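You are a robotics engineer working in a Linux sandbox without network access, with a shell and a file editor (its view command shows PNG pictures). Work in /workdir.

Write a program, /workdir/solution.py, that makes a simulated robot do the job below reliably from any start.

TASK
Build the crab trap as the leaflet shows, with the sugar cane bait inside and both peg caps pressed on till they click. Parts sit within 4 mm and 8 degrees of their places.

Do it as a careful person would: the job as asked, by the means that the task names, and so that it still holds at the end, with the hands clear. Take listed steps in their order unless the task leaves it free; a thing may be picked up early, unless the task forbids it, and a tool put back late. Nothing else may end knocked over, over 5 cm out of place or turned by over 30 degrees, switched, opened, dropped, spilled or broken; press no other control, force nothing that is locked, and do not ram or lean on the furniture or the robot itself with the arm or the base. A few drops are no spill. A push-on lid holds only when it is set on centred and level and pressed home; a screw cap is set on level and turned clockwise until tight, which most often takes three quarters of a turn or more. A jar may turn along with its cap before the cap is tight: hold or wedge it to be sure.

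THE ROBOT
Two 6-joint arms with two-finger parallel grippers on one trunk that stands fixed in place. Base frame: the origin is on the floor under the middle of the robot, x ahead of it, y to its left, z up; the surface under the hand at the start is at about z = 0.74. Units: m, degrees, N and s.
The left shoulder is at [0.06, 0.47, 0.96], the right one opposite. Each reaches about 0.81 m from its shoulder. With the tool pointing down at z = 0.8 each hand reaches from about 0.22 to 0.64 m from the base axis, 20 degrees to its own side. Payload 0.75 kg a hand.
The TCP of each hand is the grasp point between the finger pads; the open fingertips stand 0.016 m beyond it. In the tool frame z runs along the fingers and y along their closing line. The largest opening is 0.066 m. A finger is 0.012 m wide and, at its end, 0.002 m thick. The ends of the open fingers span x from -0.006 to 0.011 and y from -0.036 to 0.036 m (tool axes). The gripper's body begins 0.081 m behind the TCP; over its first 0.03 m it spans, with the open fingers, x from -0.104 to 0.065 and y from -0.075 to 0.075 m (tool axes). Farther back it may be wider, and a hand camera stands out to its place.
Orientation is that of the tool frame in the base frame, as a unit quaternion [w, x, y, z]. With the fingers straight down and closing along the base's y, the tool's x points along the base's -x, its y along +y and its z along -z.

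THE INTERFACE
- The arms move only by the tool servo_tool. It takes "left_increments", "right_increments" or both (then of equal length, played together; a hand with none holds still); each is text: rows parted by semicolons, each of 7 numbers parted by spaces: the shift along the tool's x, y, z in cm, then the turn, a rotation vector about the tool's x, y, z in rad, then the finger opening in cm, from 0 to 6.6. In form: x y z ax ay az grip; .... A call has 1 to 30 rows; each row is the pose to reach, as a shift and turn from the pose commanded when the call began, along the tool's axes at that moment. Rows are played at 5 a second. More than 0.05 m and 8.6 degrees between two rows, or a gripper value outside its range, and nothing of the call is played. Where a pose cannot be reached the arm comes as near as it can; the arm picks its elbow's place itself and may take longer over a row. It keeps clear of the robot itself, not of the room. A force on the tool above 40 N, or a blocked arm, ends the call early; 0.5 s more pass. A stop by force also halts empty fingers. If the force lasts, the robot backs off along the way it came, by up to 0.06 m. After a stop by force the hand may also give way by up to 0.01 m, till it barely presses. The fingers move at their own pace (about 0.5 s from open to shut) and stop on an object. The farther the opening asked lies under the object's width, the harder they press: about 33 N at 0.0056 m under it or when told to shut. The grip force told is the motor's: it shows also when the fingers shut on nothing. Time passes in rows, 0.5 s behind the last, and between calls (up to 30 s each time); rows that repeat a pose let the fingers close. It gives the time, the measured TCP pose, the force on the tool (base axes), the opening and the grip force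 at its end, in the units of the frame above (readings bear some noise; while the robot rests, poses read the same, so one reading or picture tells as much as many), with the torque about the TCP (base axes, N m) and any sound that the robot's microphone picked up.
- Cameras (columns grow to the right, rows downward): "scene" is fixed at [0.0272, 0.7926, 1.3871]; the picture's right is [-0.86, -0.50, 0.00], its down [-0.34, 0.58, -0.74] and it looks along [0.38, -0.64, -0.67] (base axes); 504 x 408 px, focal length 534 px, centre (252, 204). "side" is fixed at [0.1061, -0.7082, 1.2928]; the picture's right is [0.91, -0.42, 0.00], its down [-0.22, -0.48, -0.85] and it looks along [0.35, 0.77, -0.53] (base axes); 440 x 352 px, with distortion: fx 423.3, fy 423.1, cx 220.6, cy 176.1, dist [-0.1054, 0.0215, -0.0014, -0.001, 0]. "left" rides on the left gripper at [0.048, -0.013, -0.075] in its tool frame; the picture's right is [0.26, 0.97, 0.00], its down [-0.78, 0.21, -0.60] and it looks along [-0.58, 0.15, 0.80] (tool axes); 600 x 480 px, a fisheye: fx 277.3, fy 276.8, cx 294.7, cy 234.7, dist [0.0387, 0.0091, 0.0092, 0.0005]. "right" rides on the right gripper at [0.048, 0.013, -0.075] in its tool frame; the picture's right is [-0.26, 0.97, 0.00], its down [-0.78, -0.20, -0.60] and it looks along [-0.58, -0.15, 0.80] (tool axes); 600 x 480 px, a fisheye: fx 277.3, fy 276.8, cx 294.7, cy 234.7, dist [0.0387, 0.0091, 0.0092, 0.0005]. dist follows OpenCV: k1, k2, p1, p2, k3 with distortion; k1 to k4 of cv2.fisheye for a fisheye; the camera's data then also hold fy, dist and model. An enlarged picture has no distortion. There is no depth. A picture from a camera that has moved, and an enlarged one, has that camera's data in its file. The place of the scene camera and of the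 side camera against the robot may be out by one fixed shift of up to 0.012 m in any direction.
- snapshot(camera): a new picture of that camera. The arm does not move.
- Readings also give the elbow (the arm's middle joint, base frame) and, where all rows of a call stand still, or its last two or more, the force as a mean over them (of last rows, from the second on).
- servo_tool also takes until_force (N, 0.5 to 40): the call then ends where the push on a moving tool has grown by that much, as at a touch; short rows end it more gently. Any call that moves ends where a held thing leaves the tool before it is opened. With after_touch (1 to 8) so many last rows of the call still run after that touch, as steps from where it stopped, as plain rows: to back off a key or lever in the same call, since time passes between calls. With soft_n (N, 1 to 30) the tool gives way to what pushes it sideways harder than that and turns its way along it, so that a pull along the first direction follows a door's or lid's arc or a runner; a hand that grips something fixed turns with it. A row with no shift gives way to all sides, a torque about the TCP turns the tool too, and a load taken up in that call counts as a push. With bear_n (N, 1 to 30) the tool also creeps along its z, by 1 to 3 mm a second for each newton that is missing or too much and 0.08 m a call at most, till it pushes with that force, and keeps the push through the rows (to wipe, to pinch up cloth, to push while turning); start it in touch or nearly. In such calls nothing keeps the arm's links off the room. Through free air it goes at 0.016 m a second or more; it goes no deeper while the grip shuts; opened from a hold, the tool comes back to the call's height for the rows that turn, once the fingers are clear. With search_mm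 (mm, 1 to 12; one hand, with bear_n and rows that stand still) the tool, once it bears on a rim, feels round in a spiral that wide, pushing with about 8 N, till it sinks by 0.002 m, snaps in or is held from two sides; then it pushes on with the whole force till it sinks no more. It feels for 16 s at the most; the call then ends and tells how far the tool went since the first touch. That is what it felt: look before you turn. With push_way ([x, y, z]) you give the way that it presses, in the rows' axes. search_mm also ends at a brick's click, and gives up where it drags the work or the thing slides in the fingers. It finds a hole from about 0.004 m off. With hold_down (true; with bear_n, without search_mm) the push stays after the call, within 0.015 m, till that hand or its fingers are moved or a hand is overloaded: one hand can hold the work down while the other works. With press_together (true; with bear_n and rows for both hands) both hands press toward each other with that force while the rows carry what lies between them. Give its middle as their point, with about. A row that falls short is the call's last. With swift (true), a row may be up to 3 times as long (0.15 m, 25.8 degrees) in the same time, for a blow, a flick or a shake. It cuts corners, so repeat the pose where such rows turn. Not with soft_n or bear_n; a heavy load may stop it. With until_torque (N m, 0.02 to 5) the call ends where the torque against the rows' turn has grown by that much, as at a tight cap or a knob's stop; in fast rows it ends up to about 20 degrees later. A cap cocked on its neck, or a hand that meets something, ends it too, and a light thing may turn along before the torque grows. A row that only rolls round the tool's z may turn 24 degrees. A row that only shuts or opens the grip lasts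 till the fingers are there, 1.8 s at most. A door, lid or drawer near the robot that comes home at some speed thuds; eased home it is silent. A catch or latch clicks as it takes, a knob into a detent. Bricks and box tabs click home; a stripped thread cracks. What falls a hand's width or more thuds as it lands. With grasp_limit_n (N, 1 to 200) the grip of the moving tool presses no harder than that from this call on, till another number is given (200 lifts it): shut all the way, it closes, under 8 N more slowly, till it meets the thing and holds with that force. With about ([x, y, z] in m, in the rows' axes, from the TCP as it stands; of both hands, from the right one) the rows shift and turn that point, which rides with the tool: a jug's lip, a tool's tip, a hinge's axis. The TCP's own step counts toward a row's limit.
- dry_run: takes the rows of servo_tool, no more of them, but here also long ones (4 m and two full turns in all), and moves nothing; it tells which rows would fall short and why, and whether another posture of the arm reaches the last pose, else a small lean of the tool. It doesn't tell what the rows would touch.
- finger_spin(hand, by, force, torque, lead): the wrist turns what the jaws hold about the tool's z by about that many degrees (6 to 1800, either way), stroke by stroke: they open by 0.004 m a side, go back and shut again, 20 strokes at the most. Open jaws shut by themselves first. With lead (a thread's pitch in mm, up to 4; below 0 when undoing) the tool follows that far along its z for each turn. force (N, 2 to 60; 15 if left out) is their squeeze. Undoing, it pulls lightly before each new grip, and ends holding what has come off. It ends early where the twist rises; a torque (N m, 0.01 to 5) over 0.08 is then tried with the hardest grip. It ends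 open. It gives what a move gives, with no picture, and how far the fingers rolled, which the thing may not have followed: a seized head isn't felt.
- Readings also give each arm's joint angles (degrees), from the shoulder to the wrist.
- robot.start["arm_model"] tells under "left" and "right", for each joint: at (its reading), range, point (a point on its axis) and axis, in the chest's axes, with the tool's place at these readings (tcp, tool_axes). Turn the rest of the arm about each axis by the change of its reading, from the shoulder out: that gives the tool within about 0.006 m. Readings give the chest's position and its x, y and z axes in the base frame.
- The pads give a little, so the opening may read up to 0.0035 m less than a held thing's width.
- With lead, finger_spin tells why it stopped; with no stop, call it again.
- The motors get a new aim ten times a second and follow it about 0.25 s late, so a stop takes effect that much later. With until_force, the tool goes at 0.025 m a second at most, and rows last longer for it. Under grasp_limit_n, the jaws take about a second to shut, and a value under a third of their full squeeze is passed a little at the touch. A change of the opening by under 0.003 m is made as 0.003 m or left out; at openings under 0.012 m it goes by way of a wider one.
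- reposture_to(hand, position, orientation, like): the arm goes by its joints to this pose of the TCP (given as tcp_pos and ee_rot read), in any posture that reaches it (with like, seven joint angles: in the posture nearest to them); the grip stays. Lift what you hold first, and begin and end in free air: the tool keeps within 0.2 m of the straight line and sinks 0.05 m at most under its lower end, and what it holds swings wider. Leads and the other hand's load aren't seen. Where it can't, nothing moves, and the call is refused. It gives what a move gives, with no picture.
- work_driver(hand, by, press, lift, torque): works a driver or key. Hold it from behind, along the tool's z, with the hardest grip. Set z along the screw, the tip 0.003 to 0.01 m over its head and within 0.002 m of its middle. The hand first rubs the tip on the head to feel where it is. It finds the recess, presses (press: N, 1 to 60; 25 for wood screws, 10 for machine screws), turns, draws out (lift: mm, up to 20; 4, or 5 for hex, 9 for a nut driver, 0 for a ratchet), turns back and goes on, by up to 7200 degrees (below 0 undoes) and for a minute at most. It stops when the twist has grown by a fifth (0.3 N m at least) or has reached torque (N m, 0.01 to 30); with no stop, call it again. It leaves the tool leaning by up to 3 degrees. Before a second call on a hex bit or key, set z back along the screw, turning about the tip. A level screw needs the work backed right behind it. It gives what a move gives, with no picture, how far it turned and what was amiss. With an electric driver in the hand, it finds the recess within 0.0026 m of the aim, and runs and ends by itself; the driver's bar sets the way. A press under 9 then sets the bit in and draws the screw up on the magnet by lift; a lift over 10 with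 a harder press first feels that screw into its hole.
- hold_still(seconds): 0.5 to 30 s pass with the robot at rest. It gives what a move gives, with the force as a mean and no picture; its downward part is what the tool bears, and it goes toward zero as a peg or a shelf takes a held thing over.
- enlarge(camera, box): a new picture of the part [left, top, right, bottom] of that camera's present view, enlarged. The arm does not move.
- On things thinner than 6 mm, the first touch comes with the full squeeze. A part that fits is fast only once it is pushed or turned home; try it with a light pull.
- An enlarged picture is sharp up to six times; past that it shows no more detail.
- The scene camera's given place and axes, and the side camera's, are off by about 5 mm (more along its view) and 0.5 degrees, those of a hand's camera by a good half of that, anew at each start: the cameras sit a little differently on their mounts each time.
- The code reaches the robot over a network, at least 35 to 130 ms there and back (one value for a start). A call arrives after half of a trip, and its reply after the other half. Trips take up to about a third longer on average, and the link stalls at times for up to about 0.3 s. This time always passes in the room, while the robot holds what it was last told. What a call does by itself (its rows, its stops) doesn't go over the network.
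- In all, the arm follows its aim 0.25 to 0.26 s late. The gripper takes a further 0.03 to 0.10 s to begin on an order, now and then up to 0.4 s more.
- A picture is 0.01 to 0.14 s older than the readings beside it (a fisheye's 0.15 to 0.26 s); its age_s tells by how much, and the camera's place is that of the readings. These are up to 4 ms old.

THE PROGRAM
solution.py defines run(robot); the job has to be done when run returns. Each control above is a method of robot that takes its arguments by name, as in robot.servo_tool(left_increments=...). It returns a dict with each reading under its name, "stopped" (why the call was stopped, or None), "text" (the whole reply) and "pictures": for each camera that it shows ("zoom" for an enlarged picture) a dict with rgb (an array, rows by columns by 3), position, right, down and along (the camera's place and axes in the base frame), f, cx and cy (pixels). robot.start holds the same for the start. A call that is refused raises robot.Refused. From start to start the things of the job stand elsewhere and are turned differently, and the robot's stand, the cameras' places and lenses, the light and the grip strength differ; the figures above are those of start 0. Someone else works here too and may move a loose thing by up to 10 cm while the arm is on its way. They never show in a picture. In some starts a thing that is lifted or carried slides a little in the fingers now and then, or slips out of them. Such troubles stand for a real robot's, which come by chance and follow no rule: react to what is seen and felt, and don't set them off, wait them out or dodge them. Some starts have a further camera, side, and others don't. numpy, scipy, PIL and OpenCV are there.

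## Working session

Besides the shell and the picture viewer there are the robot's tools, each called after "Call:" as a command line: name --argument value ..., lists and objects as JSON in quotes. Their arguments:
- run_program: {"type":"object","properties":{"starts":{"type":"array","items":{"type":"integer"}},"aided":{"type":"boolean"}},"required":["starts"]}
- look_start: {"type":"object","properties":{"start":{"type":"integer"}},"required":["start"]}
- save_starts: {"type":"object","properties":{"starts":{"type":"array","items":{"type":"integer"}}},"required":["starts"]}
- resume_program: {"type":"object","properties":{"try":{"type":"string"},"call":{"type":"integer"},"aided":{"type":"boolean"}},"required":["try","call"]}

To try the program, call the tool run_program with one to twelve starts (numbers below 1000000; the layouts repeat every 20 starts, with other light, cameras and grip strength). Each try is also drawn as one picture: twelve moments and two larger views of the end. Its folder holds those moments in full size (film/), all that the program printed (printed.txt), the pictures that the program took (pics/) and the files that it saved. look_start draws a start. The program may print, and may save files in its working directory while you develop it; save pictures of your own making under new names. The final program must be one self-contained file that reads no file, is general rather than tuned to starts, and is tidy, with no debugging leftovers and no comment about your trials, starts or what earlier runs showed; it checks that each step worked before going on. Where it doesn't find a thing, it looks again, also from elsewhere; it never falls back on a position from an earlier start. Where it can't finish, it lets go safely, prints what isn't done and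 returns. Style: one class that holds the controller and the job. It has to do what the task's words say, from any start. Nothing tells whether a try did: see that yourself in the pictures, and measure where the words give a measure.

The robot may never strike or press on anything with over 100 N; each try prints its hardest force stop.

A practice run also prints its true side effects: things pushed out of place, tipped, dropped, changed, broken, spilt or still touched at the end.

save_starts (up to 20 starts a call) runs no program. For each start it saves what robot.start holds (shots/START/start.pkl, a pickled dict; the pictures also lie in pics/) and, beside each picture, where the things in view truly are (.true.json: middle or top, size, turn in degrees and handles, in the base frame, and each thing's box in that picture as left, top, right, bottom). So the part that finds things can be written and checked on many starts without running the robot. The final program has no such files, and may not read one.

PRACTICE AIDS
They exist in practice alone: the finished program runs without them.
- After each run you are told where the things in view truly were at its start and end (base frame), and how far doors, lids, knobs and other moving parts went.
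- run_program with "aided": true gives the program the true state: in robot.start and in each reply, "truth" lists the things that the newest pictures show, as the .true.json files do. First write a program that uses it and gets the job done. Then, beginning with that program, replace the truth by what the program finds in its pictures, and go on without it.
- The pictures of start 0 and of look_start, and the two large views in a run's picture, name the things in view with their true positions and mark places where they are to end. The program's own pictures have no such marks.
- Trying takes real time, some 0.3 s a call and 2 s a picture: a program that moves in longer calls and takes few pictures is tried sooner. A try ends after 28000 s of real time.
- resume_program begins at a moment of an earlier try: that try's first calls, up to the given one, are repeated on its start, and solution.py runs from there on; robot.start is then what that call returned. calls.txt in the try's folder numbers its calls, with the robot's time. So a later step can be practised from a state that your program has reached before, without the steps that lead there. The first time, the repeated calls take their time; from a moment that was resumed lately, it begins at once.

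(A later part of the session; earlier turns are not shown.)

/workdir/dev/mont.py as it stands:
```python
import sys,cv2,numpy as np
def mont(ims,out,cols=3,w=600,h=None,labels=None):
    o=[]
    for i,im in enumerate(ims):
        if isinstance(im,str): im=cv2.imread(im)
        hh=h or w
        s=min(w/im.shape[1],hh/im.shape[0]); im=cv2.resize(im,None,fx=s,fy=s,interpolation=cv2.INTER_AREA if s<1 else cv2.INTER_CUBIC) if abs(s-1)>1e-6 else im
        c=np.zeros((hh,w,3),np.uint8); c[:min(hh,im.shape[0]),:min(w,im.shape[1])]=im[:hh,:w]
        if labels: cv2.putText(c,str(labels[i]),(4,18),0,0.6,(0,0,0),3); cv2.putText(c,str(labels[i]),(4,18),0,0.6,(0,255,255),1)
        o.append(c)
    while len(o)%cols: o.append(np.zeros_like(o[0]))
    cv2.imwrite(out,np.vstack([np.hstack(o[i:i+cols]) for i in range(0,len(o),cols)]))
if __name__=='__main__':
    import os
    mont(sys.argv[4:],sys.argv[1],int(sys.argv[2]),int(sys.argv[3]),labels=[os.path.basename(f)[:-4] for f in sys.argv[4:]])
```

```bash
cd /workdir; cat src/f_plan.py src/g_frame.py
```

```text
    # ---- Planning ----

    @staticmethod
    def grips(thing):
        """Ways to hold a thing: poses of the tool in its axes, to take it and once it is lifted.

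        A lying part is taken with the camera facing its top.
        """
        kind = thing.kind
        spins = range(0, 360, 90 if kind == "frame" else 15 if kind in ROUND else 180)
        tilts = range(-45, 46, 15 if kind in ROUND else 5)
        x, y, z, spin, tilt, lean = np.array([
            (*place, *angles) for place in GRIPS[kind][1]
            for angles in itertools.product(spins, tilts, LEANS.get(kind, (0,)))], float).T
        base, finger = turn("z", spin) @ DOWN, turn("y", tilt) @ shift(*-PAD)
        base[:, :3, 3] = np.c_[x, y, z]
        cost = ((tilt + 5) / 18) ** 2 + (lean / 5) ** 2
        if lies(thing.pose):
            cost[tilt > 0] = np.inf
        elif kind == "board":
            cost += ((tilt - x * np.cos(np.radians(spin)) - 58) / 35) ** 2
        elif kind != "frame":
            cost += (x / 20) ** 2 + 0.5 * (z != z[0])
        return SimpleNamespace(taking=base @ turn("x", lean) @ finger, holding=base @ finger,
                               tilt=tilt, cost=cost, width=GRIPS[kind][0], spins=ALIKE[kind])

    @staticmethod
    def lying_grips(thing, by_ends):
        """Ways to hold a lying part from above, which serve only to lay it down elsewhere."""
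        spin, tilt = np.mgrid[90 * by_ends:360:180, -30:31:10].reshape(2, -1)
        poses = (inverse(thing.shape.lying) @ shift(z=thing.shape.size[0] / 2 + 1) @ turn("z", spin)
                 @ DOWN @ turn("y", tilt) @ shift(*-PAD))
        return SimpleNamespace(taking=poses, holding=poses, tilt=tilt, cost=(tilt / 18) ** 2,
                               width=thing.shape.size[1 + by_ends], spins=(0,))

    @staticmethod
    def strain(arm, poses, *lifts):
        """A cost for working at these poses and as much above them; infinite out of reach."""
        poses = np.array([shift(z=lift) @ poses for lift in lifts])
        q = joint_angles(arm.hand, poses)
        cost = (np.maximum(45 - q[..., 2], 0) / 14) ** 2 + (q[..., 5] / 150) ** 2
        for setback in arm.setbacks:
            cost += 3 * np.exp(-(((poses - setback) / (0.7, 0.7, 0.7, 60)) ** 2).sum((-1, -2)))
        return np.where(reachable(q), cost, np.inf).max(0)

    @staticmethod
    def crowding(gaps, least=1.0):
        """A cost for working with so little room."""
        return np.where(gaps > least, 3 * np.exp(-np.maximum(gaps, 0) / 6), np.inf)

    def taking_costs(self, thing, grips, without=()):
        """For each arm, the cost of taking a thing by each grip where it now stands."""
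        tools = self.where(thing) @ grips.taking
        strains = np.array([self.strain(arm, tools, 0, 28) for arm in self.arms])
        some = np.isfinite(strains).any(0)
        balls, obstacles = hand_balls(grips.width + 18), self.obstacles(thing, *without)
        gaps = np.minimum.reduce([
            clearance(tools[some], balls, obstacles),
            clearance(shift(z=25) @ tools[some], balls, obstacles),
            clearance(tools[some], balls, self.solids([thing])) + 3])
        strains[:, some] += self.crowding(gaps) + grips.cost[some]
        return strains

    def ways(self, thing, grips, seats, built, without=()):
        """Every way to take a loose part and to hold it at one of the seats, the cheapest first.

        A part that lies or is hard to take may first be stood somewhere better.
        """
        kind, found = thing.kind, []
        direct = self.taking_costs(thing, grips, without)
        relay = kind in SMALL + ("lever",) and thing.relays < 6
        if relay and lies(thing.pose):
            direct[:], detour = np.inf, 9
        else:
            detour = 8 + direct.min() / 4 if relay else np.inf
        for arm, own in zip(self.arms, direct):
            costs = np.minimum(own, grips.cost + detour)
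            order = np.argsort(costs)[:np.isfinite(costs).sum()]
            if len(grips.spins) > 2:
                order = order[np.unique(grips.tilt[order], return_index=True)[1]]
            for index, seat, spin in itertools.product(order[:120], seats, turn("z", grips.spins)):
                found.append(SimpleNamespace(
                    arm=arm, thing=thing, grip=grips.taking[index], hold=grips.holding[index],
                    width=grips.width, seat=seat @ spin, cost=costs[index],
                    relay=costs[index] < own[index]))
        if found:
            tools = np.array([way.seat @ way.hold for way in found])
            room = self.crowding(clearance(tools, hand_balls(grips.width + 8), built))
            for way, tool, extra in zip(found, tools, room):
                way.tool = tool
                way.cost += extra + 0.7 * (kind == "board" and tool[0, 0] < 0)
        return sorted((way for way in found if np.isfinite(way.cost)), key=lambda way: way.cost)

    def fitting_costs(self, ways, lead, frames):
        """The whole cost of each way with the frame at each of these poses."""
        costs = np.full((len(frames), len(ways)), np.inf)
        for arm in self.arms:
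            own = [i for i, way in enumerate(ways) if way.arm is arm]
            if own:
                tools = frames[:, None] @ np.array([ways[i].tool for i in own])
                costs[:, own] = self.strain(arm, tools, 0, lead) + [ways[i].cost for i in own]
        return costs

    def loose(self, kind):
        return [thing for thing in self.all(kind) if not thing.fitted]

    def free_seats(self, kind):
        taken = [thing.seat[:3, 3] for thing in self.all(kind) if thing.fitted]
        return [seat for seat in SEATS[kind]
                if all(length(seat[:3, 3] - place) > 5 for place in taken)]

    def built(self):
        """The trap as obstacles in the frame's axes."""
        frame, *parts = self.trap()
        return [(shift(), frame.shape.bounds)] + [(part.pose, part.shape.bounds) for part in parts]

    def best_way(self, kind):
        """The best way to fit a part with the frame where it is, or None."""
        frame, lead, best = self.all("frame")[0], GATES[kind][0].rim + 12, []
        for thing in self.loose(kind):
            ways = self.ways(thing, self.grips(thing), self.free_seats(kind), self.built())
            costs = self.fitting_costs(ways, lead, frame.pose[None])[0]
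            some = np.flatnonzero(np.isfinite(costs))
            if len(some):
                tools = frame.pose @ np.array([ways[i].tool for i in some])
                balls = hand_balls(ways[0].width + 8)
                obstacles = self.obstacles(thing, *self.trap())
                costs[some] += self.crowding(np.minimum.reduce(
                    [clearance(shift(z=lift) @ tools, balls, obstacles)
                     for lift in (0, lead / 2, lead + 10)]), 4.0)
                best.append(ways[costs.argmin()])
                vars(best[-1]).update(cost=costs.min(), base=frame, gates=GATES[kind])
        return self.cheapest(best)

    @staticmethod
    def cheapest(ways):
        return min((way for way in ways if np.isfinite(way.cost)),
                   key=lambda way: way.cost, default=None)

    def free_spots(self, thing, stance, route):
        """Poses on the bench where a part has room, off the frame's route, and their costs."""
        x, y, spin = np.array(list(itertools.product(
            range(*BENCH[:2], 15), range(BENCH[2] + OVERHANG + 35, BENCH[3], 15), SPOT_SPINS))).T
        spots = turn("z", spin)
        spots[:, :3, 3] = apply(level(self.all("tray")[0].pose, TABLE), np.c_[x, y, 0 * x])
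        long, wide = abs(stance[:2, :3]) @ thing.shape.size / 2
        foot = np.linspace((-1, 0, 0), (1, 0, 0), 9) * (long - wide)
        gaps = self.bench_gaps(other for other in self.things if other is not thing)
        room = self.on_map(gaps, apply(spots, foot)).min(1) - wide
        if route is not None:
            room = np.minimum(room, self.frame_gap(route, spots[:, :3, 3]).min(0) - 25)
        costs = 6 * np.exp(-room / 20) + length(spots[:, :2, 3] - thing.pose[:2, 3]) / 150
        return spots[room > 12] @ stance, costs[room > 12]

    def way_to_spot(self, thing, grips, stance, route, wanted):
        """The best way to put a part on a free spot, or None.

        Where wanted names arms and a grip, the spot suits taking the part again by these.
        """
        spots, costs = self.free_spots(thing, stance, route)
        obstacles, found = self.obstacles(thing), []

        def handling(arm, grip, opening):
            tools = spots @ grip
            cost = self.strain(arm, tools, 0, 45)
            some = np.isfinite(cost + costs)
            cost[some] += self.crowding(clearance(tools[some], hand_balls(opening), obstacles))
            return cost

        if wanted:
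            later = np.min([handling(arm, wanted[1], 50) for arm in wanted[0]], axis=0)
            if thing.kind in ROUND and not lies(stance):
                later = np.repeat(later.reshape(-1, len(SPOT_SPINS)).min(1), len(SPOT_SPINS))
            costs += np.minimum(later, 25)
        for arm, own in zip(self.arms, self.taking_costs(thing, grips)):
            for index in np.argsort(own)[:min(8, np.isfinite(own).sum(), len(spots))]:
                totals = own[index] + costs + handling(arm, grips.holding[index], grips.width + 16)
                found.append(SimpleNamespace(
                    arm=arm, thing=thing, grip=grips.taking[index], hold=grips.holding[index],
                    width=grips.width, seat=spots[totals.argmin()], cost=totals.min(),
                    base=None, gates=[OPEN_GATE]))
        return self.cheapest(found)

    def way_aside(self, thing, route=None, wanted=None):
        """The best way to stand a part on a free spot, else to lay it where it can be stood up."""
        way = self.way_to_spot(thing, self.grips(thing), shift(), route, wanted)
        slanted = shift(*GRIPS[thing.kind][1][0]) @ DOWN @ turn("y", -45) @ shift(*-PAD)
        for by_ends in range(1 + (thing.kind in ROUND)):
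            if way is None and lies(thing.pose):
                way = self.way_to_spot(thing, self.lying_grips(thing, by_ends),
                                       thing.shape.lying, route, (self.arms, slanted))
        return way

    # ---- Sliding the frame within reach ----

    def bench_gaps(self, things):
        """A map of how far each place is from these things and from the bench's limits."""
        free = (self.heights(things) == 0).astype(np.uint8)
        return cv2.distanceTransform(free, cv2.DIST_L2, 5) * MAP_CELL

    def outlook(self, steps, frames):
        """For each step, what it would cost with the frame at each of these poses."""
        built, used, filled, costs = self.built(), self.trap(), [], []
        for kind in steps:
            seat = next(seat for seat in self.free_seats(kind)
                        if not any(seat is other for other in filled))
            ways = sorted((way for thing in self.loose(kind) if thing not in used
                           for way in self.ways(thing, self.grips(thing), [seat], built, used)),
                          key=lambda way: way.cost)
            if ways:
                used.append(ways[0].thing)
                ways = [way for arm in self.arms
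                        for way in self.varied(way for way in ways if way.arm is arm)]
                table = self.fitting_costs(ways, GATES[kind][0].rim + 28, frames)
                tools = frames @ np.array([way.tool for way in ways])[table.argmin(1)]
                room = clearance(tools, BODY_BALLS, self.surroundings())
                costs.append(table.min(1) + np.minimum(self.crowding(room, 10.0), 8))
            else:
                costs.append(np.zeros(len(frames)))
            filled.append(seat)
            built.append((seat, self.shapes[kind].bounds))
        return np.array(costs)

    @staticmethod
    def varied(ways):
        """The cheapest of each group of ways that bring the wrist to about the same place."""
        groups = {}
        for way in ways:
            wrist = np.round(apply(way.tool, (0, 0, -WRIST_TO_TCP)) / 25)
            groups.setdefault((*wrist, round(heading(way.tool) / 60)), way)
        return list(groups.values())[:90]

    @staticmethod
    def frame_gap(poses, points):
        """How far points are from the frame's foot at each of these poses."""
        return length(np.maximum(abs(apply(inverse(poses), points)[..., :2]) - (125, 60), 0))

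    def in_the_way(self, poses, thing, margin):
        """Whether the frame at each of these poses comes that near to a small part."""
        middle = apply(thing.pose, thing.shape.middle)
        radius = abs(thing.pose[:2, :3] * thing.shape.size).max() / 2
        return self.frame_gap(poses, middle) < radius + margin

    def frame_moves(self):
        """A grid of poses round the frame's, the room at each, and the best routes there."""
        frame = self.all("frame")[0]
        steps = np.arange(-18, 19) * 12.0
        x, y, spin = np.meshgrid(steps, steps, np.arange(45) * 8.0, indexing="ij")
        poses = turn("z", heading(frame.pose) + spin.ravel())
        poses[:, :3, 3] = frame.pose[:3, 3] + np.c_[x.ravel(), y.ravel(), np.zeros(x.size)]
        index, start = np.arange(x.size).reshape(x.shape), np.ravel_multi_index((18, 18, 0), x.shape)
        loose = [thing for thing in self.things if thing is not frame and not thing.fitted]
        gaps = self.bench_gaps(thing for thing in loose if thing.kind not in SMALL)
        rim = np.unique(box_edges((-125, 125, -60, 60, 0, 0), 12.0)[0], axis=0)
        room = np.concatenate([self.on_map(gaps, apply(some, rim)).min(1)
                               for some in np.array_split(poses, 30)])
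        free = room >= min(9, room[start])
        toll = 1 + 6 * np.exp(-room / 12) + 10 * sum(
            self.in_the_way(poses, thing, 20) for thing in loose if thing.kind in SMALL)
        links = []
        for step in itertools.product((-1, 0, 1), repeat=3):
            first, second = index.ravel(), np.roll(index, step, (0, 1, 2)).ravel()
            usable = free[first] & free[second]
            usable &= length(poses[first, :3, 3] - poses[second, :3, 3]) < 20
            links.append(np.c_[first, second, (toll[first] + toll[second]) / 2 * length(step)][usable])
        first, second, weight = np.vstack(links).T
        graph = csr_matrix((weight, (first.astype(int), second.astype(int))), (x.size,) * 2)
        effort, before = dijkstra(graph, indices=start, return_predecessors=True)
        goals = np.isfinite(effort) & (room > 14) & (np.indices(x.shape).sum(0).ravel() % 3 == 0)
        return poses, np.union1d(np.flatnonzero(goals), [start]), effort, before

    def frame_route(self, steps):
        """The route to the place for the frame that best suits the steps that are left."""
        frame = self.all("frame")[0]
        poses, goals, effort, before = self.frame_moves()
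        costs = self.outlook(steps, poses[goals])
        total = np.minimum(costs[0], 60) + np.minimum(costs[1:], 22).sum(0)
        total += 0.12 * effort[goals] + 3 * (effort[goals] > 0)
        for goal in goals[np.argsort(total)[:40]]:
            route = [goal]
            while before[route[0]] >= 0:
                route.insert(0, before[route[0]])
            frame.pose = poses[goal]
            way = self.best_way(steps[0])
            frame.pose = poses[route[0]]
            if way and (len(route) == 1 or self.best_drag(poses[route])):
                return poses[route]
        raise Trouble("there is no place for the frame within reach")

    def best_drag(self, route):
        """The arm and grip that take the frame farthest along a route, and how many poses far."""
        frame = self.all("frame")[0]
        grips, obstacles, best = self.grips(frame), self.obstacles(*self.trap()), (np.inf, None)
        for arm, costs in zip(self.arms, self.taking_costs(frame, grips)):
            for index in np.argsort(costs)[:min(60, np.isfinite(costs).sum())]:
                tools = route @ grips.taking[index]
                along = self.strain(arm, tools, 0, 28)
                along += self.crowding(clearance(tools, hand_balls(42), obstacles), 8.0)
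                spin = joint_angles(arm.hand, tools)[:, 5]
                usable = np.isfinite(along) & (abs(np.diff(spin, prepend=spin[0])) < 90)
                count = np.argmin(np.r_[usable, False])
                if count > 1:
                    cost = (costs[index] + 0.3 * along[:count].max() + 8 * (count < len(route))
                            - 2 * count + 5 * self.leverage(route[:count], grips.taking[index]))
                    if cost < best[0]:
                        best = (cost, (arm, grips.taking[index], count))
        return best[1]

    @staticmethod
    def leverage(route, grip):
        """How hard the bench's friction twists a grip along a route, as an arm in 100 mm."""
        steps = inverse(route[:-1]) @ route[1:]
        x, y, spin = steps[:, 0, 3], steps[:, 1, 3], 75 * steps[:, 1, 0]
        twist = (75 * spin - grip[0, 3] * y + grip[1, 3] * x) / (length(np.c_[x, y, spin]) + 1e-9)
        return abs(twist).mean() / 100

    def drag(self, arm, grip, route):
        """Takes the frame by a post and slides it along a route, with a look at every stretch.

        It lets go early where the post twists in the fingers, and gives the poses that are left.
        """
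        frame = self.all("frame")[0]
        self.close_on(arm, frame, grip, GRIPS["frame"][0])
        first = hold = inverse(frame.pose) @ self.where(arm.tool)
        lag = 4.0
        try:
            while len(route) > 1:
                tools = np.r_[frame.pose[None], route[1:3]] @ hold
                route, goal = route[len(tools) - 1:], tools[-1, :3, 3].copy()
                ahead = unit(goal - tools[-2, :3, 3])
                tools[-1, :3, 3] += lag * ahead
                self.follow(arm, self.paced(arm, self.angles(arm, tools), 7.0), rest=1)
                lag = np.clip(lag + 0.7 * ahead @ (goal - self.where(arm.tool)[:3, 3]), 0, 14)
                self.attach(frame, None, level(self.where(arm.tool) @ inverse(hold), TABLE),
                            (2, 2, 0.05, 0.02, 0.02, 4), self.where(arm.tool)[:3, 3])
                seen = self.look(arm, frame)[0]
                hold = inverse(frame.pose) @ self.where(arm.tool)
                hold[2, 3] = first[2, 3]
                self.note("dragged", arm, route[0], hold, first)
                if seen is False or self.astray(frame.pose, route[0]) > 28:
                    break
                if abs(heading(hold @ inverse(first))) > 9:
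                    break
        finally:
            self.let_go(arm)
            self.doubt(frame, (2, 2, 0, 0, 0, 2))
            self.withdraw(arm, 50)
        self.confirm(arm, frame)
        return len(route)

    @staticmethod
    def astray(pose, goal):
        """How far the frame's farthest corner is from where it should be."""
        foot = corners((-125, 125, -60, 60, 0, 0))
        return length(apply(pose, foot) - apply(goal, foot)).max()

    def slide_frame(self, steps):
        """Slides the frame to where the next step, and as many as may be, can be done."""
        frame, route = self.all("frame")[0], None
        for _ in range(12):
            if route is None or len(route) == 1 or self.astray(frame.pose, route[0]) > 20:
                route = self.frame_route(steps)
                self.note("route", len(route), route[-1][:2, 3], heading(route[-1]))
                if len(route) == 1:
                    return
            route[0] = frame.pose
            for thing in self.things:
                small = thing.kind in SMALL and not thing.fitted
                if small and self.in_the_way(route[1:], thing, 12).any():
                    self.set_aside(thing, route=route)
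            choice = self.best_drag(route)
            if choice is None:
                route = None
                continue
            arm, grip, count = choice
            route = route[count - self.drag(arm, grip, route[:count]):]
            if len(route) == 1 and self.astray(frame.pose, route[0]) < 14 and self.best_way(steps[0]):
                return
        raise Trouble("the frame does not come within reach")
```

```bash
cd /workdir; cat src/h_hand.py src/y_run.py; cat dev/m7.py dev/mk.sh dev/s.sh
```

```text
    # ---- Handling ----

    def confirm(self, arm, thing, afresh=False):
        """Looks, and makes sure that a thing stands about as it was thought to."""
        before, view = thing.pose, self.view(arm)
        if not self.study(view, [thing], [thing] * afresh)[0]:
            raise Trouble(f"the {thing.kind} is not where it was", thing)
        if lies(thing.pose) and thing.kind in ROUND and self.shows_hole(view, thing):
            thing.pose = thing.pose @ thing.shape.reversed
        change = difference(thing.pose, before)
        if length(change[:3]) > 22 or length(change[3:]) > 0.3:
            raise Trouble(f"the {thing.kind} stands otherwise than it seemed")

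    def close_on(self, arm, thing, grip, width):
        """Brings the open fingers round a thing and shuts them on it."""
        arm.span, pose = width, self.where(thing) @ grip
        self.make_way(arm)
        self.travel(arm, shift(z=self.headroom(arm, pose, 55)) @ pose, width + 26)
        self.doubt(thing, (2, 2, 0, 0, 0, 1))
        self.confirm(arm, thing, afresh=thing.kind not in PLATES)
        self.glide(arm, self.where(thing) @ grip, 10, width + 18)
        self.confirm(arm, thing)
        self.settle(arm, self.where(thing) @ grip)
        self.grip(arm, 0, 3)
        if abs(arm.width - width) > 3.5:
            raise self.setback(arm, f"the fingers did not shut on the {thing.kind}", thing)

    @staticmethod
    def holds(arm):
        return arm.held is not None and arm.width > arm.span - 4

    def headroom(self, arm, pose, wanted):
        """How far, up to the wanted height, the tool can rise straight from a pose."""
        lifts = np.linspace(wanted, min(wanted, 10), 10)
        q = joint_angles(arm.hand, np.array([shift(z=lift) @ pose for lift in lifts]))
        return lifts[np.argmax(np.r_[q[:-1, 2] > 22, True])]

    def withdraw(self, arm, height):
        """Lifts the tool straight up."""
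        pose = self.where(arm.tool)
        self.glide(arm, shift(z=self.headroom(arm, pose, height)) @ pose, 10, rest=2)

    def take(self, way):
        """Picks a part up. The pads centre it and square it up; the rest stays as it was seen."""
        arm, thing = way.arm, way.thing
        self.close_on(arm, thing, way.grip, way.width)
        found = inverse(way.grip) @ inverse(self.where(thing)) @ self.where(arm.tool)
        twist = difference(inverse(shift(*-PAD) @ found @ shift(*PAD)), shift())
        self.note("took", twist)
        pose = twisted(shift(*PAD), twist * (1, 0, 1, 0, 1, 0)) @ shift(*-PAD) @ inverse(way.hold)
        arm.held, thing.home = thing, thing.pose
        self.attach(thing, arm.tool, pose, (0.7, 0.15, 0.7, 0.4, 0.5, 0.3), PAD)
        self.withdraw(arm, 36)

    def let_go(self, arm):
        """Takes the load off the tool and opens the fingers."""
        arm.slide = np.zeros(6)
        self.follow(arm, [arm.q + arm.offsets])
        self.grip(arm, arm.span + 12, 2)
        arm.held = None

    # ---- Fitting ----

    def target(self, way, gate):
        """The axes of a way's base, shifted by as much as the gate's host is off its own seat."""
        point, pose = way.seat[:3, 3] + (gate.x, 0, gate.rim), self.where(way.base)
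        for host in self.all(gate.host):
            pose = pose @ shift(*apply(host.pose @ inverse(host.seat), point) - point)
        return pose

    def offset(self, way, gate):
        """How far the part's point that meets a gate is from its seat, in the base's axes."""
        point = way.seat[:3, 3] + (gate.x, 0, 0)
        placed = inverse(self.target(way, gate)) @ self.where(way.thing)
        return apply(placed @ inverse(way.seat), point) - point

    def aim(self, way, gate, height):
        """The tool's pose that holds the part on its way in, at this height above its seat."""
        detour = DETOURS.get(way.thing.kind) if way.base in self.all("frame") else None
        aside = np.interp(height, *detour) if detour else 0.0
        return self.target(way, gate) @ shift(aside, 0, height) @ way.seat @ inverse(way.thing.pose)

    def swayed(self, way, gate, height, sway):
        """That pose with the part swung aside at the gate, by the wrist alone."""
        tool = self.aim(way, gate, height)
        base = self.target(way, gate) @ shift(*way.seat[:3, 3] + (0, 0, height))
        wrist = apply(tool, (0, 0, -WRIST_TO_TCP))
        lever, sway = apply(base, (gate.x, 0, 0)) - wrist, base[:3, :2] @ sway
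        axis = unit(apply(base, (gate.pivot, 0, 0)) - wrist if gate.pivot else np.cross(lever, sway))
        angle = sway @ sway / (np.cross(axis, lever) @ sway + 1e-9)
        return twisted(shift(*wrist), np.r_[0, 0, 0, axis * angle]) @ shift(*-wrist) @ tool

    def rub(self, way, gate):
        """Lowers the part through a gate, lightly and from side to side, until the hand sinks."""
        height = min(self.offset(way, gate)[2], gate.rim + 3)
        for sway in gate.sways:
            now = self.offset(way, gate)[2]
            if now < gate.rim - 5:
                return
            height = max(height - 1.3, now - 3.5)
            self.follow(way.arm, [self.angles(way.arm, self.swayed(way, gate, height, sway))])
            self.note("rub", way, gate, height - gate.rim, sway)

    def watch(self, way, touched):
        """Looks at the held part and at what it goes into, which a touch may have shifted."""
        arm, thing, share = way.arm, way.thing, 1.0 if touched else 0.2
        hosts = [host for gate in way.gates for host in self.all(gate.host)]
        frames = [frame for frame in self.all("frame") if frame is way.base]
        if not self.holds(arm):
            raise Trouble(f"the {thing.kind} slipped out of the fingers")
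        self.doubt(thing, share * np.array((0.3, 0.05, 0.3, 0.1, 2, 0.1)), pivot=PAD)
        for frame in frames:
            self.doubt(frame, share * np.array((1, 1, 0, 0, 0, 0.5)))
        for host in hosts:
            self.doubt(host, share * np.full(6, 0.3))
        held, *others = self.look(arm, thing, *frames, *hosts)
        if held is False:
            self.doubt(thing, (8, 0.3, 8, 1, 15, 1), pivot=PAD)
            held, *others = self.look(arm, thing, *frames, *hosts)
        self.note("off", way)
        if frames and others[0] is False and way.tries < 2:
            raise Trouble("the frame is not where it was", way.base)

    def passed(self, way, gate):
        x, y, z = self.offset(way, gate)
        return gate is OPEN_GATE or z < gate.rim - 3 and abs(x) < 5 and abs(y) < 3

    def lower(self, way, gate, height, pace):
        """Lowers the part along its way in."""
        heights = np.linspace(self.offset(way, gate)[2], height, 12)[1:]
        poses = np.array([self.where(way.arm.tool)] + [self.aim(way, gate, h) for h in heights])
        self.follow(way.arm, self.paced(way.arm, self.angles(way.arm, poses), pace))

    def thread(self, way):
        """Leads the held part through its gates, with a look before and after each."""
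        arm, gates, touched = way.arm, way.gates, False
        above = self.aim(way, gates[0], gates[0].rim)
        self.travel(arm, shift(z=self.headroom(arm, above, 22)) @ above)
        for _ in range(5 + 4 * len(gates)):
            self.watch(way, touched)
            gate = next((gate for gate in gates if not self.passed(way, gate)), None)
            if gate is None:
                return
            gap = self.offset(way, gate)[2] - gate.rim
            touched = 2 < gap < 14 and length(self.offset(way, gate)[:2]) < 12 and not touched
            if touched:
                self.lower(way, gate, gate.rim + 4, 2)
                self.settle(arm, self.aim(way, gate, gate.rim + 4), 0.8, tries=3)
                self.rub(way, gate)
                continue
            if gap < 6:
                self.withdraw(arm, 7 - gap)
            if length(self.offset(way, gate)[:2]) > 15:
                self.travel(arm, self.aim(way, gate, gate.rim + 12))
            else:
                self.lower(way, gate, gate.rim + 9, 4)
        raise self.setback(arm, f"the {way.thing.kind} does not go in")

    def sink(self, way):
        """Lowers a threaded part until it is seated or goes no farther."""
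        gate, before = way.gates[-1], np.inf
        while 0.8 < (now := self.offset(way, gate)[2]) < before - 1:
            self.lower(way, gate, now - 30 if now > 36 else -1.5, 5)
            before = now

    def press(self, way):
        """Presses a cap ever harder, toward the inside of the frame's foot, until it clicks."""
        arm = way.arm
        q, point = arm.q + arm.offsets, self.where(way.thing)[:3, 3]
        push = unit(apply(way.base.pose, way.seat[:3, 3] * (0.9, 0.8, 0)) - point)
        bend = np.degrees(push @ jacobian(arm.hand, q, point)[:3] / 1000 / JOINT_STIFFNESS)
        arm.slide = np.clip(10 * bend, -1, 1)
        for force in range(6, 43, 6):
            stopped = self.send(arm, [self.commanded(arm, q + force * bend)] * 2)
            self.note("press", way, force, force * bend, arm.q + arm.offsets - q)
            if self.clicked() or stopped:
                break
        self.send(arm, [self.commanded(arm, q)] * 2)

    def clicked(self):
        return any("snap" in sound or "click" in sound for sound in self.sounds)

    def seat(self, way):
        """Brings the held part home, and makes sure that it is there."""
        thing, gate = way.thing, way.gates[-1]
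        snaps = thing.kind == "cap" and gate is not OPEN_GATE
        self.thread(way)
        self.sounds.clear()
        for attempt in range(3):
            if attempt:
                self.rub(way, SimpleNamespace(**{**vars(gate), "rim": self.offset(way, gate)[2] - 1}))
            self.sink(way)
            if snaps:
                self.press(way)
            self.watch(way, True)
            x, y, z = self.offset(way, gate)
            if self.clicked() if snaps else z < 3.5:
                return
        raise self.setback(way.arm, f"the {thing.kind} does not go home")

    def release(self, way):
        """Lets a seated part go and lifts the hand clear."""
        arm, thing = way.arm, way.thing
        pose = self.where(way.base) @ way.seat
        pose[:2, 3] = self.where(thing)[:2, 3]
        self.let_go(arm)
        if way.base in self.all("frame"):
            thing.fitted, thing.seat = True, way.seat
            self.attach(thing, way.base, way.seat, (0.7, 0.7, 0.3, 0.3, 0.3, 0.5))
            self.doubt(way.base, (1, 1, 0, 0, 0, 0.5))
        else:
            self.attach(thing, None, pose, (3, 3, 0.05, 0.02, 0.02, 3))
        self.withdraw(arm, 60)

    def carry(self, way):
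        """Takes a part and seats it, lifting it out for a new try where that fails."""
        arm, thing = way.arm, way.thing
        self.take(way)
        for way.tries in range(3):
            try:
                self.seat(way)
                return self.release(way)
            except Trouble as trouble:
                self.note("trouble", trouble)
                if not self.holds(arm):
                    raise
                self.lift_out(way)
                if way.tries == 2:
                    raise
                if way.base:
                    self.seek(way.base)
                    self.make_way(arm)

    def lift_out(self, way):
        """Draws the held part back through its gates, if it has come that far."""
        x, y, z = self.offset(way, way.gates[0])
        if np.hypot(x, y) < 40:
            self.withdraw(way.arm, max(10, way.gates[0].rim + 15 - z))

    def set_aside(self, thing, **aims):
        """Puts a part on a free spot of the bench."""
        way = self.way_aside(thing, **aims)
        thing.relays += 1
        if way is None:
            raise Trouble(f"there is no free spot for the {thing.kind}")
        self.note("aside", thing.kind, way.arm.hand, way.seat[:2, 3], way.cost)
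        self.carry(way)
        self.confirm(way.arm, thing, afresh=True)

    def put_back(self, arm):
        """Returns the part in a hand to where it was taken from."""
        thing = arm.held
        gate = HOME_GATES.get(thing.kind, OPEN_GATE)
        base = None if gate is OPEN_GATE else self.all("rack" if thing.kind in PLATES else "tray")[0]
        way = SimpleNamespace(arm=arm, thing=thing, base=base, gates=[gate], tries=0,
                              seat=inverse(self.where(base)) @ thing.home)
        self.make_way(arm)
        try:
            self.seat(way)
        except Trouble:
            if not self.holds(arm) or length(self.offset(way, gate)) > gate.rim + 12:
                raise
        self.release(way)

    # ---- The job ----

    def prepare(self, steps):
        """Gives a way to fit the next part, once the frame and the part stand right for it."""
        way = self.best_way(steps[0])
        if way is None or way.cost > 20 or len(steps) == len(STEPS) - 1 and not self.slid:
            self.slid = True
            self.slide_frame(steps)
            way = self.best_way(steps[0])
        while way and way.relay:
            self.set_aside(way.thing, wanted=([way.arm], way.grip))
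            way = self.best_way(steps[0])
        if way is None:
            raise Trouble(f"the {steps[0]} is out of reach")
        return way

    def fit_part(self, way):
        """Fits a part, and checks that it has stayed in its seat."""
        thing, frame = way.thing, way.base
        self.note("way", way)
        self.carry(way)
        seen = self.look(way.arm, frame, thing)
        self.note("placed", way, seen)
        if seen[1] is False and not self.in_place(thing):
            thing.fitted = False
            self.attach(thing, None, self.where(thing), (5, 5, 5, 5, 5, 5))
            raise Trouble(f"the {thing.kind} has not stayed in its seat", thing)

    def in_place(self, part):
        """Whether a fitted part shows in its seat, or at least not amiss, from some side."""
        results = []
        for tilt, spin in ((10, 0), (30, 45), (30, -45)):
            for view in self.lookout(apply(self.where(part), part.shape.middle), 260, tilt, spin):
                results.append(self.study(view, [part.parent, part])[1])
            if True in results:
                return True
        return False not in results

    def free_hands(self):
        """Puts back what the hands hold and lifts them clear; gives a part that has fallen."""
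        fallen = None
        for arm in self.arms:
            if self.holds(arm):
                self.put_back(arm)
                continue
            if arm.held:
                fallen, arm.held = arm.held, None
                self.attach(fallen, None, level(self.where(fallen), TABLE), (9, 9, 0.05, 0.02, 0.02, 9))
            if self.where(arm.tool)[2, 3] < TABLE + 200:
                self.grip(arm, max(arm.opening, arm.width + 12), 2)
                self.withdraw(arm, 45)
        return fallen

    def do_step(self, steps):
        """Does the first of these steps, trying anew after each trouble."""
        lost = None
        for attempt in range(8):
            try:
                if attempt:
                    lost = self.free_hands() or lost
                if lost:
                    self.seek(lost)
                lost = None
                return self.fit_part(self.prepare(steps))
            except Trouble as trouble:
                self.note("trouble", trouble)
                lost = trouble.lost or lost
                if attempt == 7:
                    raise

    def build(self):
        """Does the whole job, or as much of it as can be done."""
        steps = list(STEPS)
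        try:
            for arm in self.arms:
                self.calibrate_mount(self.view(arm, self.robot.start["pictures"][arm.hand]))
            self.survey()
            while steps:
                self.do_step(steps)
                steps.pop(0)
            print("The crab trap is built.")
        except (Trouble, self.robot.Refused) as trouble:
            print(f"Stopped, because {trouble}. Not fitted: {', '.join(steps)}.")
            with contextlib.suppress(Trouble, self.robot.Refused):
                self.free_hands()
        with contextlib.suppress(Trouble, self.robot.Refused):
            self.make_way(None)


def run(robot):
    CrabTrapBuilder(robot).build()
def main(b):
    b.build()
#!/bin/bash
# mk.sh main.py : solution.py = core + harness + main
cd /workdir; cat src/[a-x]_*.py dev/harness.py "$@" > solution.py; python3 -m py_compile solution.py && wc -l solution.py
#!/bin/bash
# s.sh RUN START : short log on few lines
python3 /workdir/dev/sum.py $1 $2 | grep -v 'dragged\|SURVEY\|FOUND\|CPU\|   \[[0-9]*\] ! servo_tool  stopped' | python3 -c "
import sys,re
out=[]
for l in sys.stdin:
    l=l.strip()
    m=re.match(r'\[(\d+)\] REVIEW (\w+) \[(.*?)\]',l)
    if m:
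        v=[abs(float(x)) for x in m.group(3).split()]
        if max(v[:3])<10 and max(v[3:])<.3: continue
    l=re.sub(r'ROUTE (\d+) .*',r'R\1',l); l=re.sub(r'the commanded pose.*','',l)
    if l.startswith('=='): out.append('\n')
    out.append(l[:${3:-130}]+' |')
print(' '.join(out))
"
```

```bash
cd /workdir; cat dev/harness.py; cat dev/sum.py; cat dev/load.py dev/ed.py
```

```text
# ======== development harness ========
import pickle, time, traceback
np.set_printoptions(suppress=True, linewidth=200, precision=2)
KIND={'trap frame':'frame','trap roof':'roof','lever rest':'rest','trap lever':'lever','trigger stick':'stick','drop door':'door','wire grille':'grille','side board':'board','peg cap':'cap','sugar cane bait':'bait'}
DEG=np.array([1,1,1,57.3,57.3,57.3])
def tpose(t):
    k=KIND[t['name']]; return shift(t['centre'][0]*1000,t['centre'][1]*1000,t['foot_top_z'][0]*1000)@turn('z',t['yaw']+(90 if k in('door','grille') else 0))
def V(a,n=1): return '['+' '.join('%g'%(round(float(x),n)+0.) for x in np.ravel(a))+']'
class Spy:
    def __init__(s,r): s.r=r; s.start=r.start; s.n=0; s.Refused=r.Refused; s.log=[]; s.truth=r.start.get('truth'); s.seen={}; s.keep()
    def keep(s):
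        for u in s.truth or []: s.seen[u['name'],tuple(np.round(u['centre'],2))]=u
    def __getattr__(s,name):
        def call(**kw):
            s.n+=1; out=getattr(s.r,name)(**kw)
            s.log.append((name,kw,{k:({c:{a:b for a,b in p.items() if a!='rgb'} for c,p in v.items()} if k=='pictures' else v) for k,v in out.items()}))
            if 'truth' in out and name=='snapshot': s.truth=out['truth']; s.keep()
            if out.get('heard') or out.get('stopped'): print('[%d] !'%s.n,name,out.get('heard') or '',out.get('stopped') or '',flush=True)
            return out
        return call
class Dev(CrabTrapBuilder):
    out=[]; verbose=False; dumps=[]
    def say(s,*a): print('[%d]'%s.robot.n,*a,flush=True)
    def true_of(s,t):
        c=apply(s.where(t),t.shape.middle); L=[u for u in s.robot.truth or [] if KIND.get(u['name'])==t.kind]
        if L: u=min(L,key=lambda u:length(np.array(u['centre'])*1000-c)); return np.array(u['centre'])*1000-c,u
    def note(s,tag,*a):
        if tag in('fit','wider'):
            v,g,f=a; t=g[0]; name=('trap' if len(g)>1 else t.kind)
            if f and tag=='wider': s.out.append('(w %d %.2f/%.0f)'%(f.count,f.edges,f.surprise))
            elif f and (t.kind in('frame','fingers') or t is v.arm.held or not s.convincing(f) or f.edges<.68 and t in s.sought): s.out.append('%s %d %.2f/%.1f/%.0f%s'%(name,f.count,f.edges,f.colour,f.surprise,'' if s.convincing(f) else '!!'))
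            if f: s.fits.append((s.robot.n,tag,name,t is v.arm.held,f.count,f.edges,f.colour,f.surprise))
        elif tag=='look':
            v=a[0]; extra=''
            if v.arm.held:
                t=v.arm.held; extra='| slid '+V(difference(shift(*-PAD)@t.pose@inverse(s.hold0)@shift(*PAD),shift())[[0,2,4]]*(1,1,57.3))
                e=s.true_of(t); fe=s.true_of(s.all('frame')[0])
                if e and fe: extra+=' err '+V(s.all('frame')[0].pose[:3,:3].T@(e[0]-fe[0]))
            s.say('LOOK',v.arm.hand[0],' '.join(s.out),extra); s.out.clear()
            im=cv2.resize(np.clip(v.image*1.2,0,255).astype(np.uint8)[:450,:,::-1],None,fx=1.5,fy=1.5,interpolation=cv2.INTER_CUBIC)
            for t in s.things:
                for u in project(v,apply(inverse(s.where(v.arm.camera)),s.outline(v,[t],s.where(t))[0])): cv2.circle(im,tuple((((u+.5)*1.5-.5)*16).astype(int)),10,(0,255,0) if t is v.arm.held else (255,255,0),-1,cv2.LINE_AA,4)
            cv2.imwrite('look_%04d.jpg'%s.robot.n,im)
            s.dumps.append(dict(n=s.robot.n,hand=v.arm.hand,cam=s.where(v.arm.camera),tool=s.where(v.arm.tool),width=v.arm.width,things=[(t.kind,s.where(t),t is v.arm.held) for t in s.things],truth=s.robot.truth))
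        elif tag=='travel':
            if a[2]>10: s.freeze('travel',goal=s.lastgoal,hand=a[0].hand)
            if a[2]>4: s.say('  travel',a[0].hand,'try',a[1],'lack %.1f'%a[2],V(a[3]))
        elif tag=='spot':
            v,t,fits=a; s.out.append('<%s %s>'%(t.kind,' '.join('%.2f/%d%s'%(f.merit,f.count,'L'*int(f.pose[2,2]<.5)) for f in fits[:2]))) if fits else None
        elif tag=='survey':
            s.note('look',a[0]); s.say('SURVEY missing',s.missing())
            if not s.missing(): s.report()
        elif tag=='dragged':
            arm,goal,hold,first=a; fr=s.all('frame')[0]; e=s.true_of(fr)
            s.say('  dragged',V(fr.pose[:2,3],0),'%.0f'%heading(fr.pose),'astray %.0f'%s.astray(fr.pose,goal),'twist %.1f'%heading(hold@inverse(first)),V(hold[:2,3]-first[:2,3]),'F',V(s.reply[arm.hand+'_force'],0))
        elif tag=='way':
            w=a[0]; s.say('WAY',w.thing.kind,w.arm.hand,'%.0f'%w.cost,'grip',V(w.grip[:3,3],0),V(w.grip[:3,2],2))
        elif tag=='trouble': s.say('TROUBLE',a[0]); s.freeze('trouble')
        elif tag=='rub':
            w,g,h,sw=a; s.say('  rub %.1f'%h,V(sw),'at',V(s.offset(w,g)-(0,0,g.rim)),'F',V(s.reply[w.arm.hand+'_force'],0))
        elif tag=='off':
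            w=a[0]; s.say('  off',V(difference(inverse(s.where(w.base))@s.where(w.thing),w.seat)*DEG))
        elif tag=='placed':
            w=a[0]; e=s.true_of(w.thing); fe=s.true_of(s.all('frame')[0])
            s.say('PLACED',w.thing.kind,a[1],V(difference(w.thing.pose,w.seat)*DEG),'err '+V(e[0]-fe[0]) if e and fe else '','%.0fs'%s.reply['time'])
        elif tag=='press':
            w,f,b,dq=a; s.say('  press',f,'bend',V(b),'moved',V(dq),'F',V(s.reply[w.arm.hand+'_force'],0),V(s.offset(w,GATES['cap'][0])))
        elif tag=='took': s.say('took',V(a[0]*DEG))
        else: s.say(tag.upper(),*[V(x) if isinstance(x,np.ndarray) else '%.2f'%x if isinstance(x,float) else x for x in a])
    def free_way(s,arm,goal,balls):
        s.lastgoal=goal; return super().free_way(arm,goal,balls)
    def freeze(s,tag,**kw):
        import sys,types
        m=sys.modules.setdefault('core',types.ModuleType('core')); m.Node=Node; Node.__module__='core'
        pickle.dump(({k:v for k,v in vars(s).items() if k not in('robot','reply')},kw),open('%s_%04d.pkl'%(tag,s.robot.n),'wb'))
    def prepare(s,steps):
        s.freeze('step',steps=list(steps)); return super().prepare(steps)
    fits=[]; sought=()
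    def study(s,v,sought=(),afresh=()):
        s.sought=sought; return super().study(v,sought,afresh)
    def report(s):
        out=[]
        for t in s.things:
            c=apply(s.where(t),t.shape.middle); L=[u for u in s.robot.seen.values() if KIND.get(u['name'])==t.kind]
            if L:
                u=min(L,key=lambda u:length(np.array(u['centre'])*1000-c)); e=np.array(u['centre'])*1000-c
                dy=0 if t.kind in ROUND else (heading(tpose(u))-heading(t.pose)+180)%360-180
                if t.kind in PLATES+('rest',): dy=(dy+90)%180-90
                if length(e)>9 or abs(dy)>6 or (u['tilt']>45)!=(t.pose[2,2]<.5): out.append('%s %s %.0f tilt %d/%.0f'%(t.kind,V(e,0),dy,u['tilt'],np.degrees(np.arccos(t.pose[2,2]))))
        s.say('FOUND',' | '.join(out) or 'all near truth')
    def attach(s,t,parent,pose,*a):
        if parent is not None and any(parent is m.tool for m in s.arms): s.hold0=pose.copy()
        super().attach(t,parent,pose,*a)
    def from_truth(s):
        st=s.robot.start
        for t in st['truth']:
            if t['name'] in KIND: s.doubt(s.new_thing(KIND[t['name']],tpose(t)),(3,3,.05,.02,.02,2))
        p=s.all('stick')[0].pose[:2,3]
        for k,d in(('tray',(0,0)),('rack',(120,-512))): s.doubt(s.new_thing(k,shift(*(p+d),740)@turn('z',-90)),(3,3,.05,.02,.02,1))
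        for a in s.arms:
            v=s.view(a,st['pictures'][a.hand]); s.calibrate_mount(v); s.study(v)
def run(robot):
    b=Dev(Spy(robot)); t0=time.process_time()
    try: main(b)
    except Exception: traceback.print_exc(file=__import__('sys').stdout)
    print('CPU %.0f'%(time.process_time()-t0))
    pickle.dump(b.robot.log,open('calls.pkl','wb')); pickle.dump(b.dumps,open('looks.pkl','wb')); pickle.dump(b.fits,open('fits.pkl','wb')); print('\n'*2500)
import sys,re,glob
"""sum.py RUN [START]: one line a part, and what was unusual"""
for d in sorted(glob.glob('/workdir/runs/%s_start%s'%(sys.argv[1],sys.argv[2] if len(sys.argv)>2 else '*'))):
    print('==',d.split('/')[-1]); L=[l.rstrip() for l in open(d+'/printed.txt') if l.strip()]; line=''; rubs=0; slid=''; tb=False
    def flush():
        global line,rubs
        if line: print(line)
        line=''; rubs=0
    for l in L:
        n=l.split(']')[0][1:]; b=l.split('] ',1)[-1].strip()
        if l.startswith('Traceback'): tb=True
        if tb: flush(); print(l[:160]); continue
        if b.startswith('rub'): rubs+=1; continue
        if rubs: line+=' r%d'%rubs; rubs=0
        if b.startswith('WAY'): flush(); line='%s %s'%(n,' '.join(b.split()[1:4]).replace('left ','l').replace('right ','r')); slid=''
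        elif b.startswith('LOOK'):
            m=re.search(r'slid \[(.*?)\]',b)
            if m:
                v=[float(x) for x in m.group(1).split()]; slid=' slid[%s]'%m.group(1) if max(map(abs,v))>3 else ''
            m=re.search(r'(trap|frame) \d+ (0\.[0-5]\d)\S*',b)
            if m and 'trap' in m.group(0): line+=' {%s %s}'%(n,m.group(0))
        elif b.startswith('press'): line+=' p'+b.split()[1]
        elif b.startswith('PLACED'):
            m=re.match(r'PLACED \w+ \[(.*?)\] \[(.*?)\]( err \[.*?\])?',b); v=[abs(float(x)) for x in m.group(2).split()]
            line+=slid+' ok'+('' if m.group(1)=='True, True' else '(%s)'%m.group(1))+(' [%s]'%m.group(2) if max(v)>2 else '')
            if m.group(3) and max(abs(float(x)) for x in m.group(3)[6:-1].split())>2: line+=m.group(3)
        elif b.startswith('took'):
            if max(abs(float(x)) for x in b[6:-1].split())>2.5: line+=' '+b
        elif b.startswith('off'): pass
        elif b.startswith('! servo_tool snap'): line+=' snap'
        else: flush(); print('  ',l[:170])
    flush()
import sys,types,glob
sys.path.insert(0,'/workdir/dev')
import numpy as np, cv2, pickle, json, time
np.set_printoptions(suppress=True,linewidth=180,precision=2)
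src=''.join(open(f).read() for f in sorted(glob.glob('/workdir/src/[a-y]_*.py')))
open('/tmp/core.py','w').write(src); sys.path.insert(0,'/tmp')
from core import *
import core
from truth import layout,tpose,KIND
from mont import mont
def pic(f):
    d=json.load(open(f[:-4]+'.json')); d={k:np.array(v) if isinstance(v,list) else v for k,v in d.items()}; d['rgb']=cv2.imread(f)[...,::-1].copy(); return d
def start(s): return pickle.load(open(f'/workdir/shots/{s}/start.pkl','rb'))
def draw(b,view,z=1):
    im=cv2.resize(np.clip(view.image*1.2,0,255).astype(np.uint8)[...,::-1],None,fx=z,fy=z,interpolation=cv2.INTER_CUBIC)
    for t in b.things:
        P,D=b.outline(view,[t],b.where(t))
        for u in project(view,apply(inverse(b.where(view.arm.camera)),P)): cv2.circle(im,tuple((((u+.5)*z-.5)*16).astype(int)),int(9*z**.5),(255,255,0),-1,cv2.LINE_AA,4)
    return im
def thaw(f):
    d,kw=pickle.load(open(f,'rb')); b=CrabTrapBuilder.__new__(CrabTrapBuilder); vars(b).update(d); [vars(a).setdefault('setbacks',[]) for a in b.arms]; return b,kw
def sub(p,a,b):
    p='/workdir/'+p; s=open(p).read(); assert s.count(a)==1,(p,a,s.count(a)); open(p,'w').write(s.replace(a,b))
def cut(p,a,z,b):
    p='/workdir/'+p; s=open(p).read(); assert s.count(a)==1,(p,a,s.count(a)); i=s.index(a); j=s.index(z,i) if z else len(s); open(p,'w').write(s[:i]+b+s[j:])
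```

```bash
cd /workdir; for s in 73 66 69 75; do echo "--- $s"; dev/s.sh 024 $s; done
```

```text
--- 73

 == 024_start73 | 22 bait l1 | [26] TROUBLE the left arm was stopped: row 5 (row 5: the arm would meet the robot's body; short by 0.006 m and 0.0 degrees) | 28 bait l3 | [32] TROUBLE the left arm was stopped: row 6 (row 6: the arm would meet the robot's body; short by 0.005 m and 0.0 degrees) | 34 bait l4 r7 ok | [63] R9 | [74] R10 | [85] R9 | [101] R4 | [117] R1 | 117 board r2 r6 r7 ok | 157 board r2 r6 r7 ok | 198 grille r1 r7 r7 ok | 237 roof l2 r5 ok | 263 cap l4 took [-0.5 0.3 -0.2 0.1 -0.1 8.7] r7 p6 p12 p18 p24 p30 snap p36 | Stopped, because row 1 steps farther than a row can; nothing moved. Not fitted: cap, cap, door, rest, lever, stick. |
--- 66

 == 024_start66 | 10 bait l1 took [0.4 -0.4 -1.1 0.1 -0.2 -9.5] r6 ok | [37] R20 | [60] R19 | 89 board r1 r7 r6 ok | 131 board r2 r6 r7 r8 r6 r7 slid[-1.2 0.9 -3.2] ok | 220 grille r7 {224 trap 76 0.47/1.0/3!!} r8 r7 ok | 264 roof l2 r6 r4 r6 r9 | [333] TROUBLE the roof does not go in | r6 r6 r7 r5 | [397] TROUBLE the roof does not go in | r7 r6 r6 r7 | [459] TROUBLE the roof does not go in | [460] TROUBLE the roof does not go in | 469 roof l3 r8 r6 slid[0.5 -0.7 -6.6] ok | 510 cap l3 r8 p6 snap p12 ok | 543 cap l3 r7 p6 snap p12 ok | 575 door r4 r7 ok | 605 rest l3 r11 ok | 638 lever l5 r11 r13 r16 r7 slid[-0.2 -1 -11.7] ok | 719 stick l4 r6 r7 ok | The crab trap is built. |
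--- 69

 == 024_start69 | 10 bait l2 | [19] TROUBLE the frame is not where it was | [23] REVIEW frame [3.4 -57.8 0 0 0 0] 0.89 | [23] REVIEW grille [16.8 4.9 0 0 0 0] 0.84 | r7 ok | [45] R11 | 64 board r2 r5 r6 ok | 106 board r7 r5 r3 r5 ok | 160 grille r1 r6 r6 ok | 198 roof l2 r4 ok | 225 cap r4 r7 p6 snap p12 ok | 256 cap l4 took [-1.1 0.3 -0.1 -1.1 -0.3 -3.9] r8 p6 p12 snap p18 | [287] ! servo_tool pop | ok | 290 door r7 r6 slid[5.4 10.2 -2.1] ok | 324 rest l2 r7 ok | 351 lever l2 r7 ok | 379 stick l3 r6 r5 ok | The crab trap is built. |
--- 75

 == 024_start75 | 13 bait l3 | r7 slid[0.6 -1 3.3] ok | [42] R15 | 66 board r1 r6 r6 ok | [104] R6 | 120 board r6 r5 r7 ok | [161] R4 | 175 grille r18 | [184] TROUBLE the right arm was stopped: stopped in row 4 (right hand): the force on the tool passed its limit at 40 N (the readin | [184] TROUBLE the right arm was stopped: stopped in row 4 (right hand): the force on the tool passed its limit at 40 N (the readin | [189] R1 | 189 grille r21 r7 r6 slid[4.8 16.2 -14.1] ok | 228 roof l2 took [2.9 -0.1 -0.8 -0.2 0 0] {244 trap 18 0.45/1.0/0!!} r18 {267 trap 24 0.43/1.0/7!!} | [267] TROUBLE the frame is not where it was | [267] TROUBLE the left arm does not reach there | 275 roof l2 {277 trap 32 0.52/1.0/1} {287 trap 31 0.36/1.0/2!!} r5 r9 r6 r6 | [344] TROUBLE the roof does not go in | {349 trap 772 0.43/0.9/13!!} r7 slid[-1.4 0.8 15.8] ok | 373 cap l3 r6 snap p6 ok | 404 cap l3 r7 snap p6 ok | 435 door r5 {440 trap 122 0.57/1.0/4} took [1.3 -2.7 -1.1 0.4 0.1 0.5] r7 ok | 467 rest l4 r8 ok | 497 lever l6 r14 ok | 533 stick l4 r7 r8 ok | The crab trap is built. |
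```

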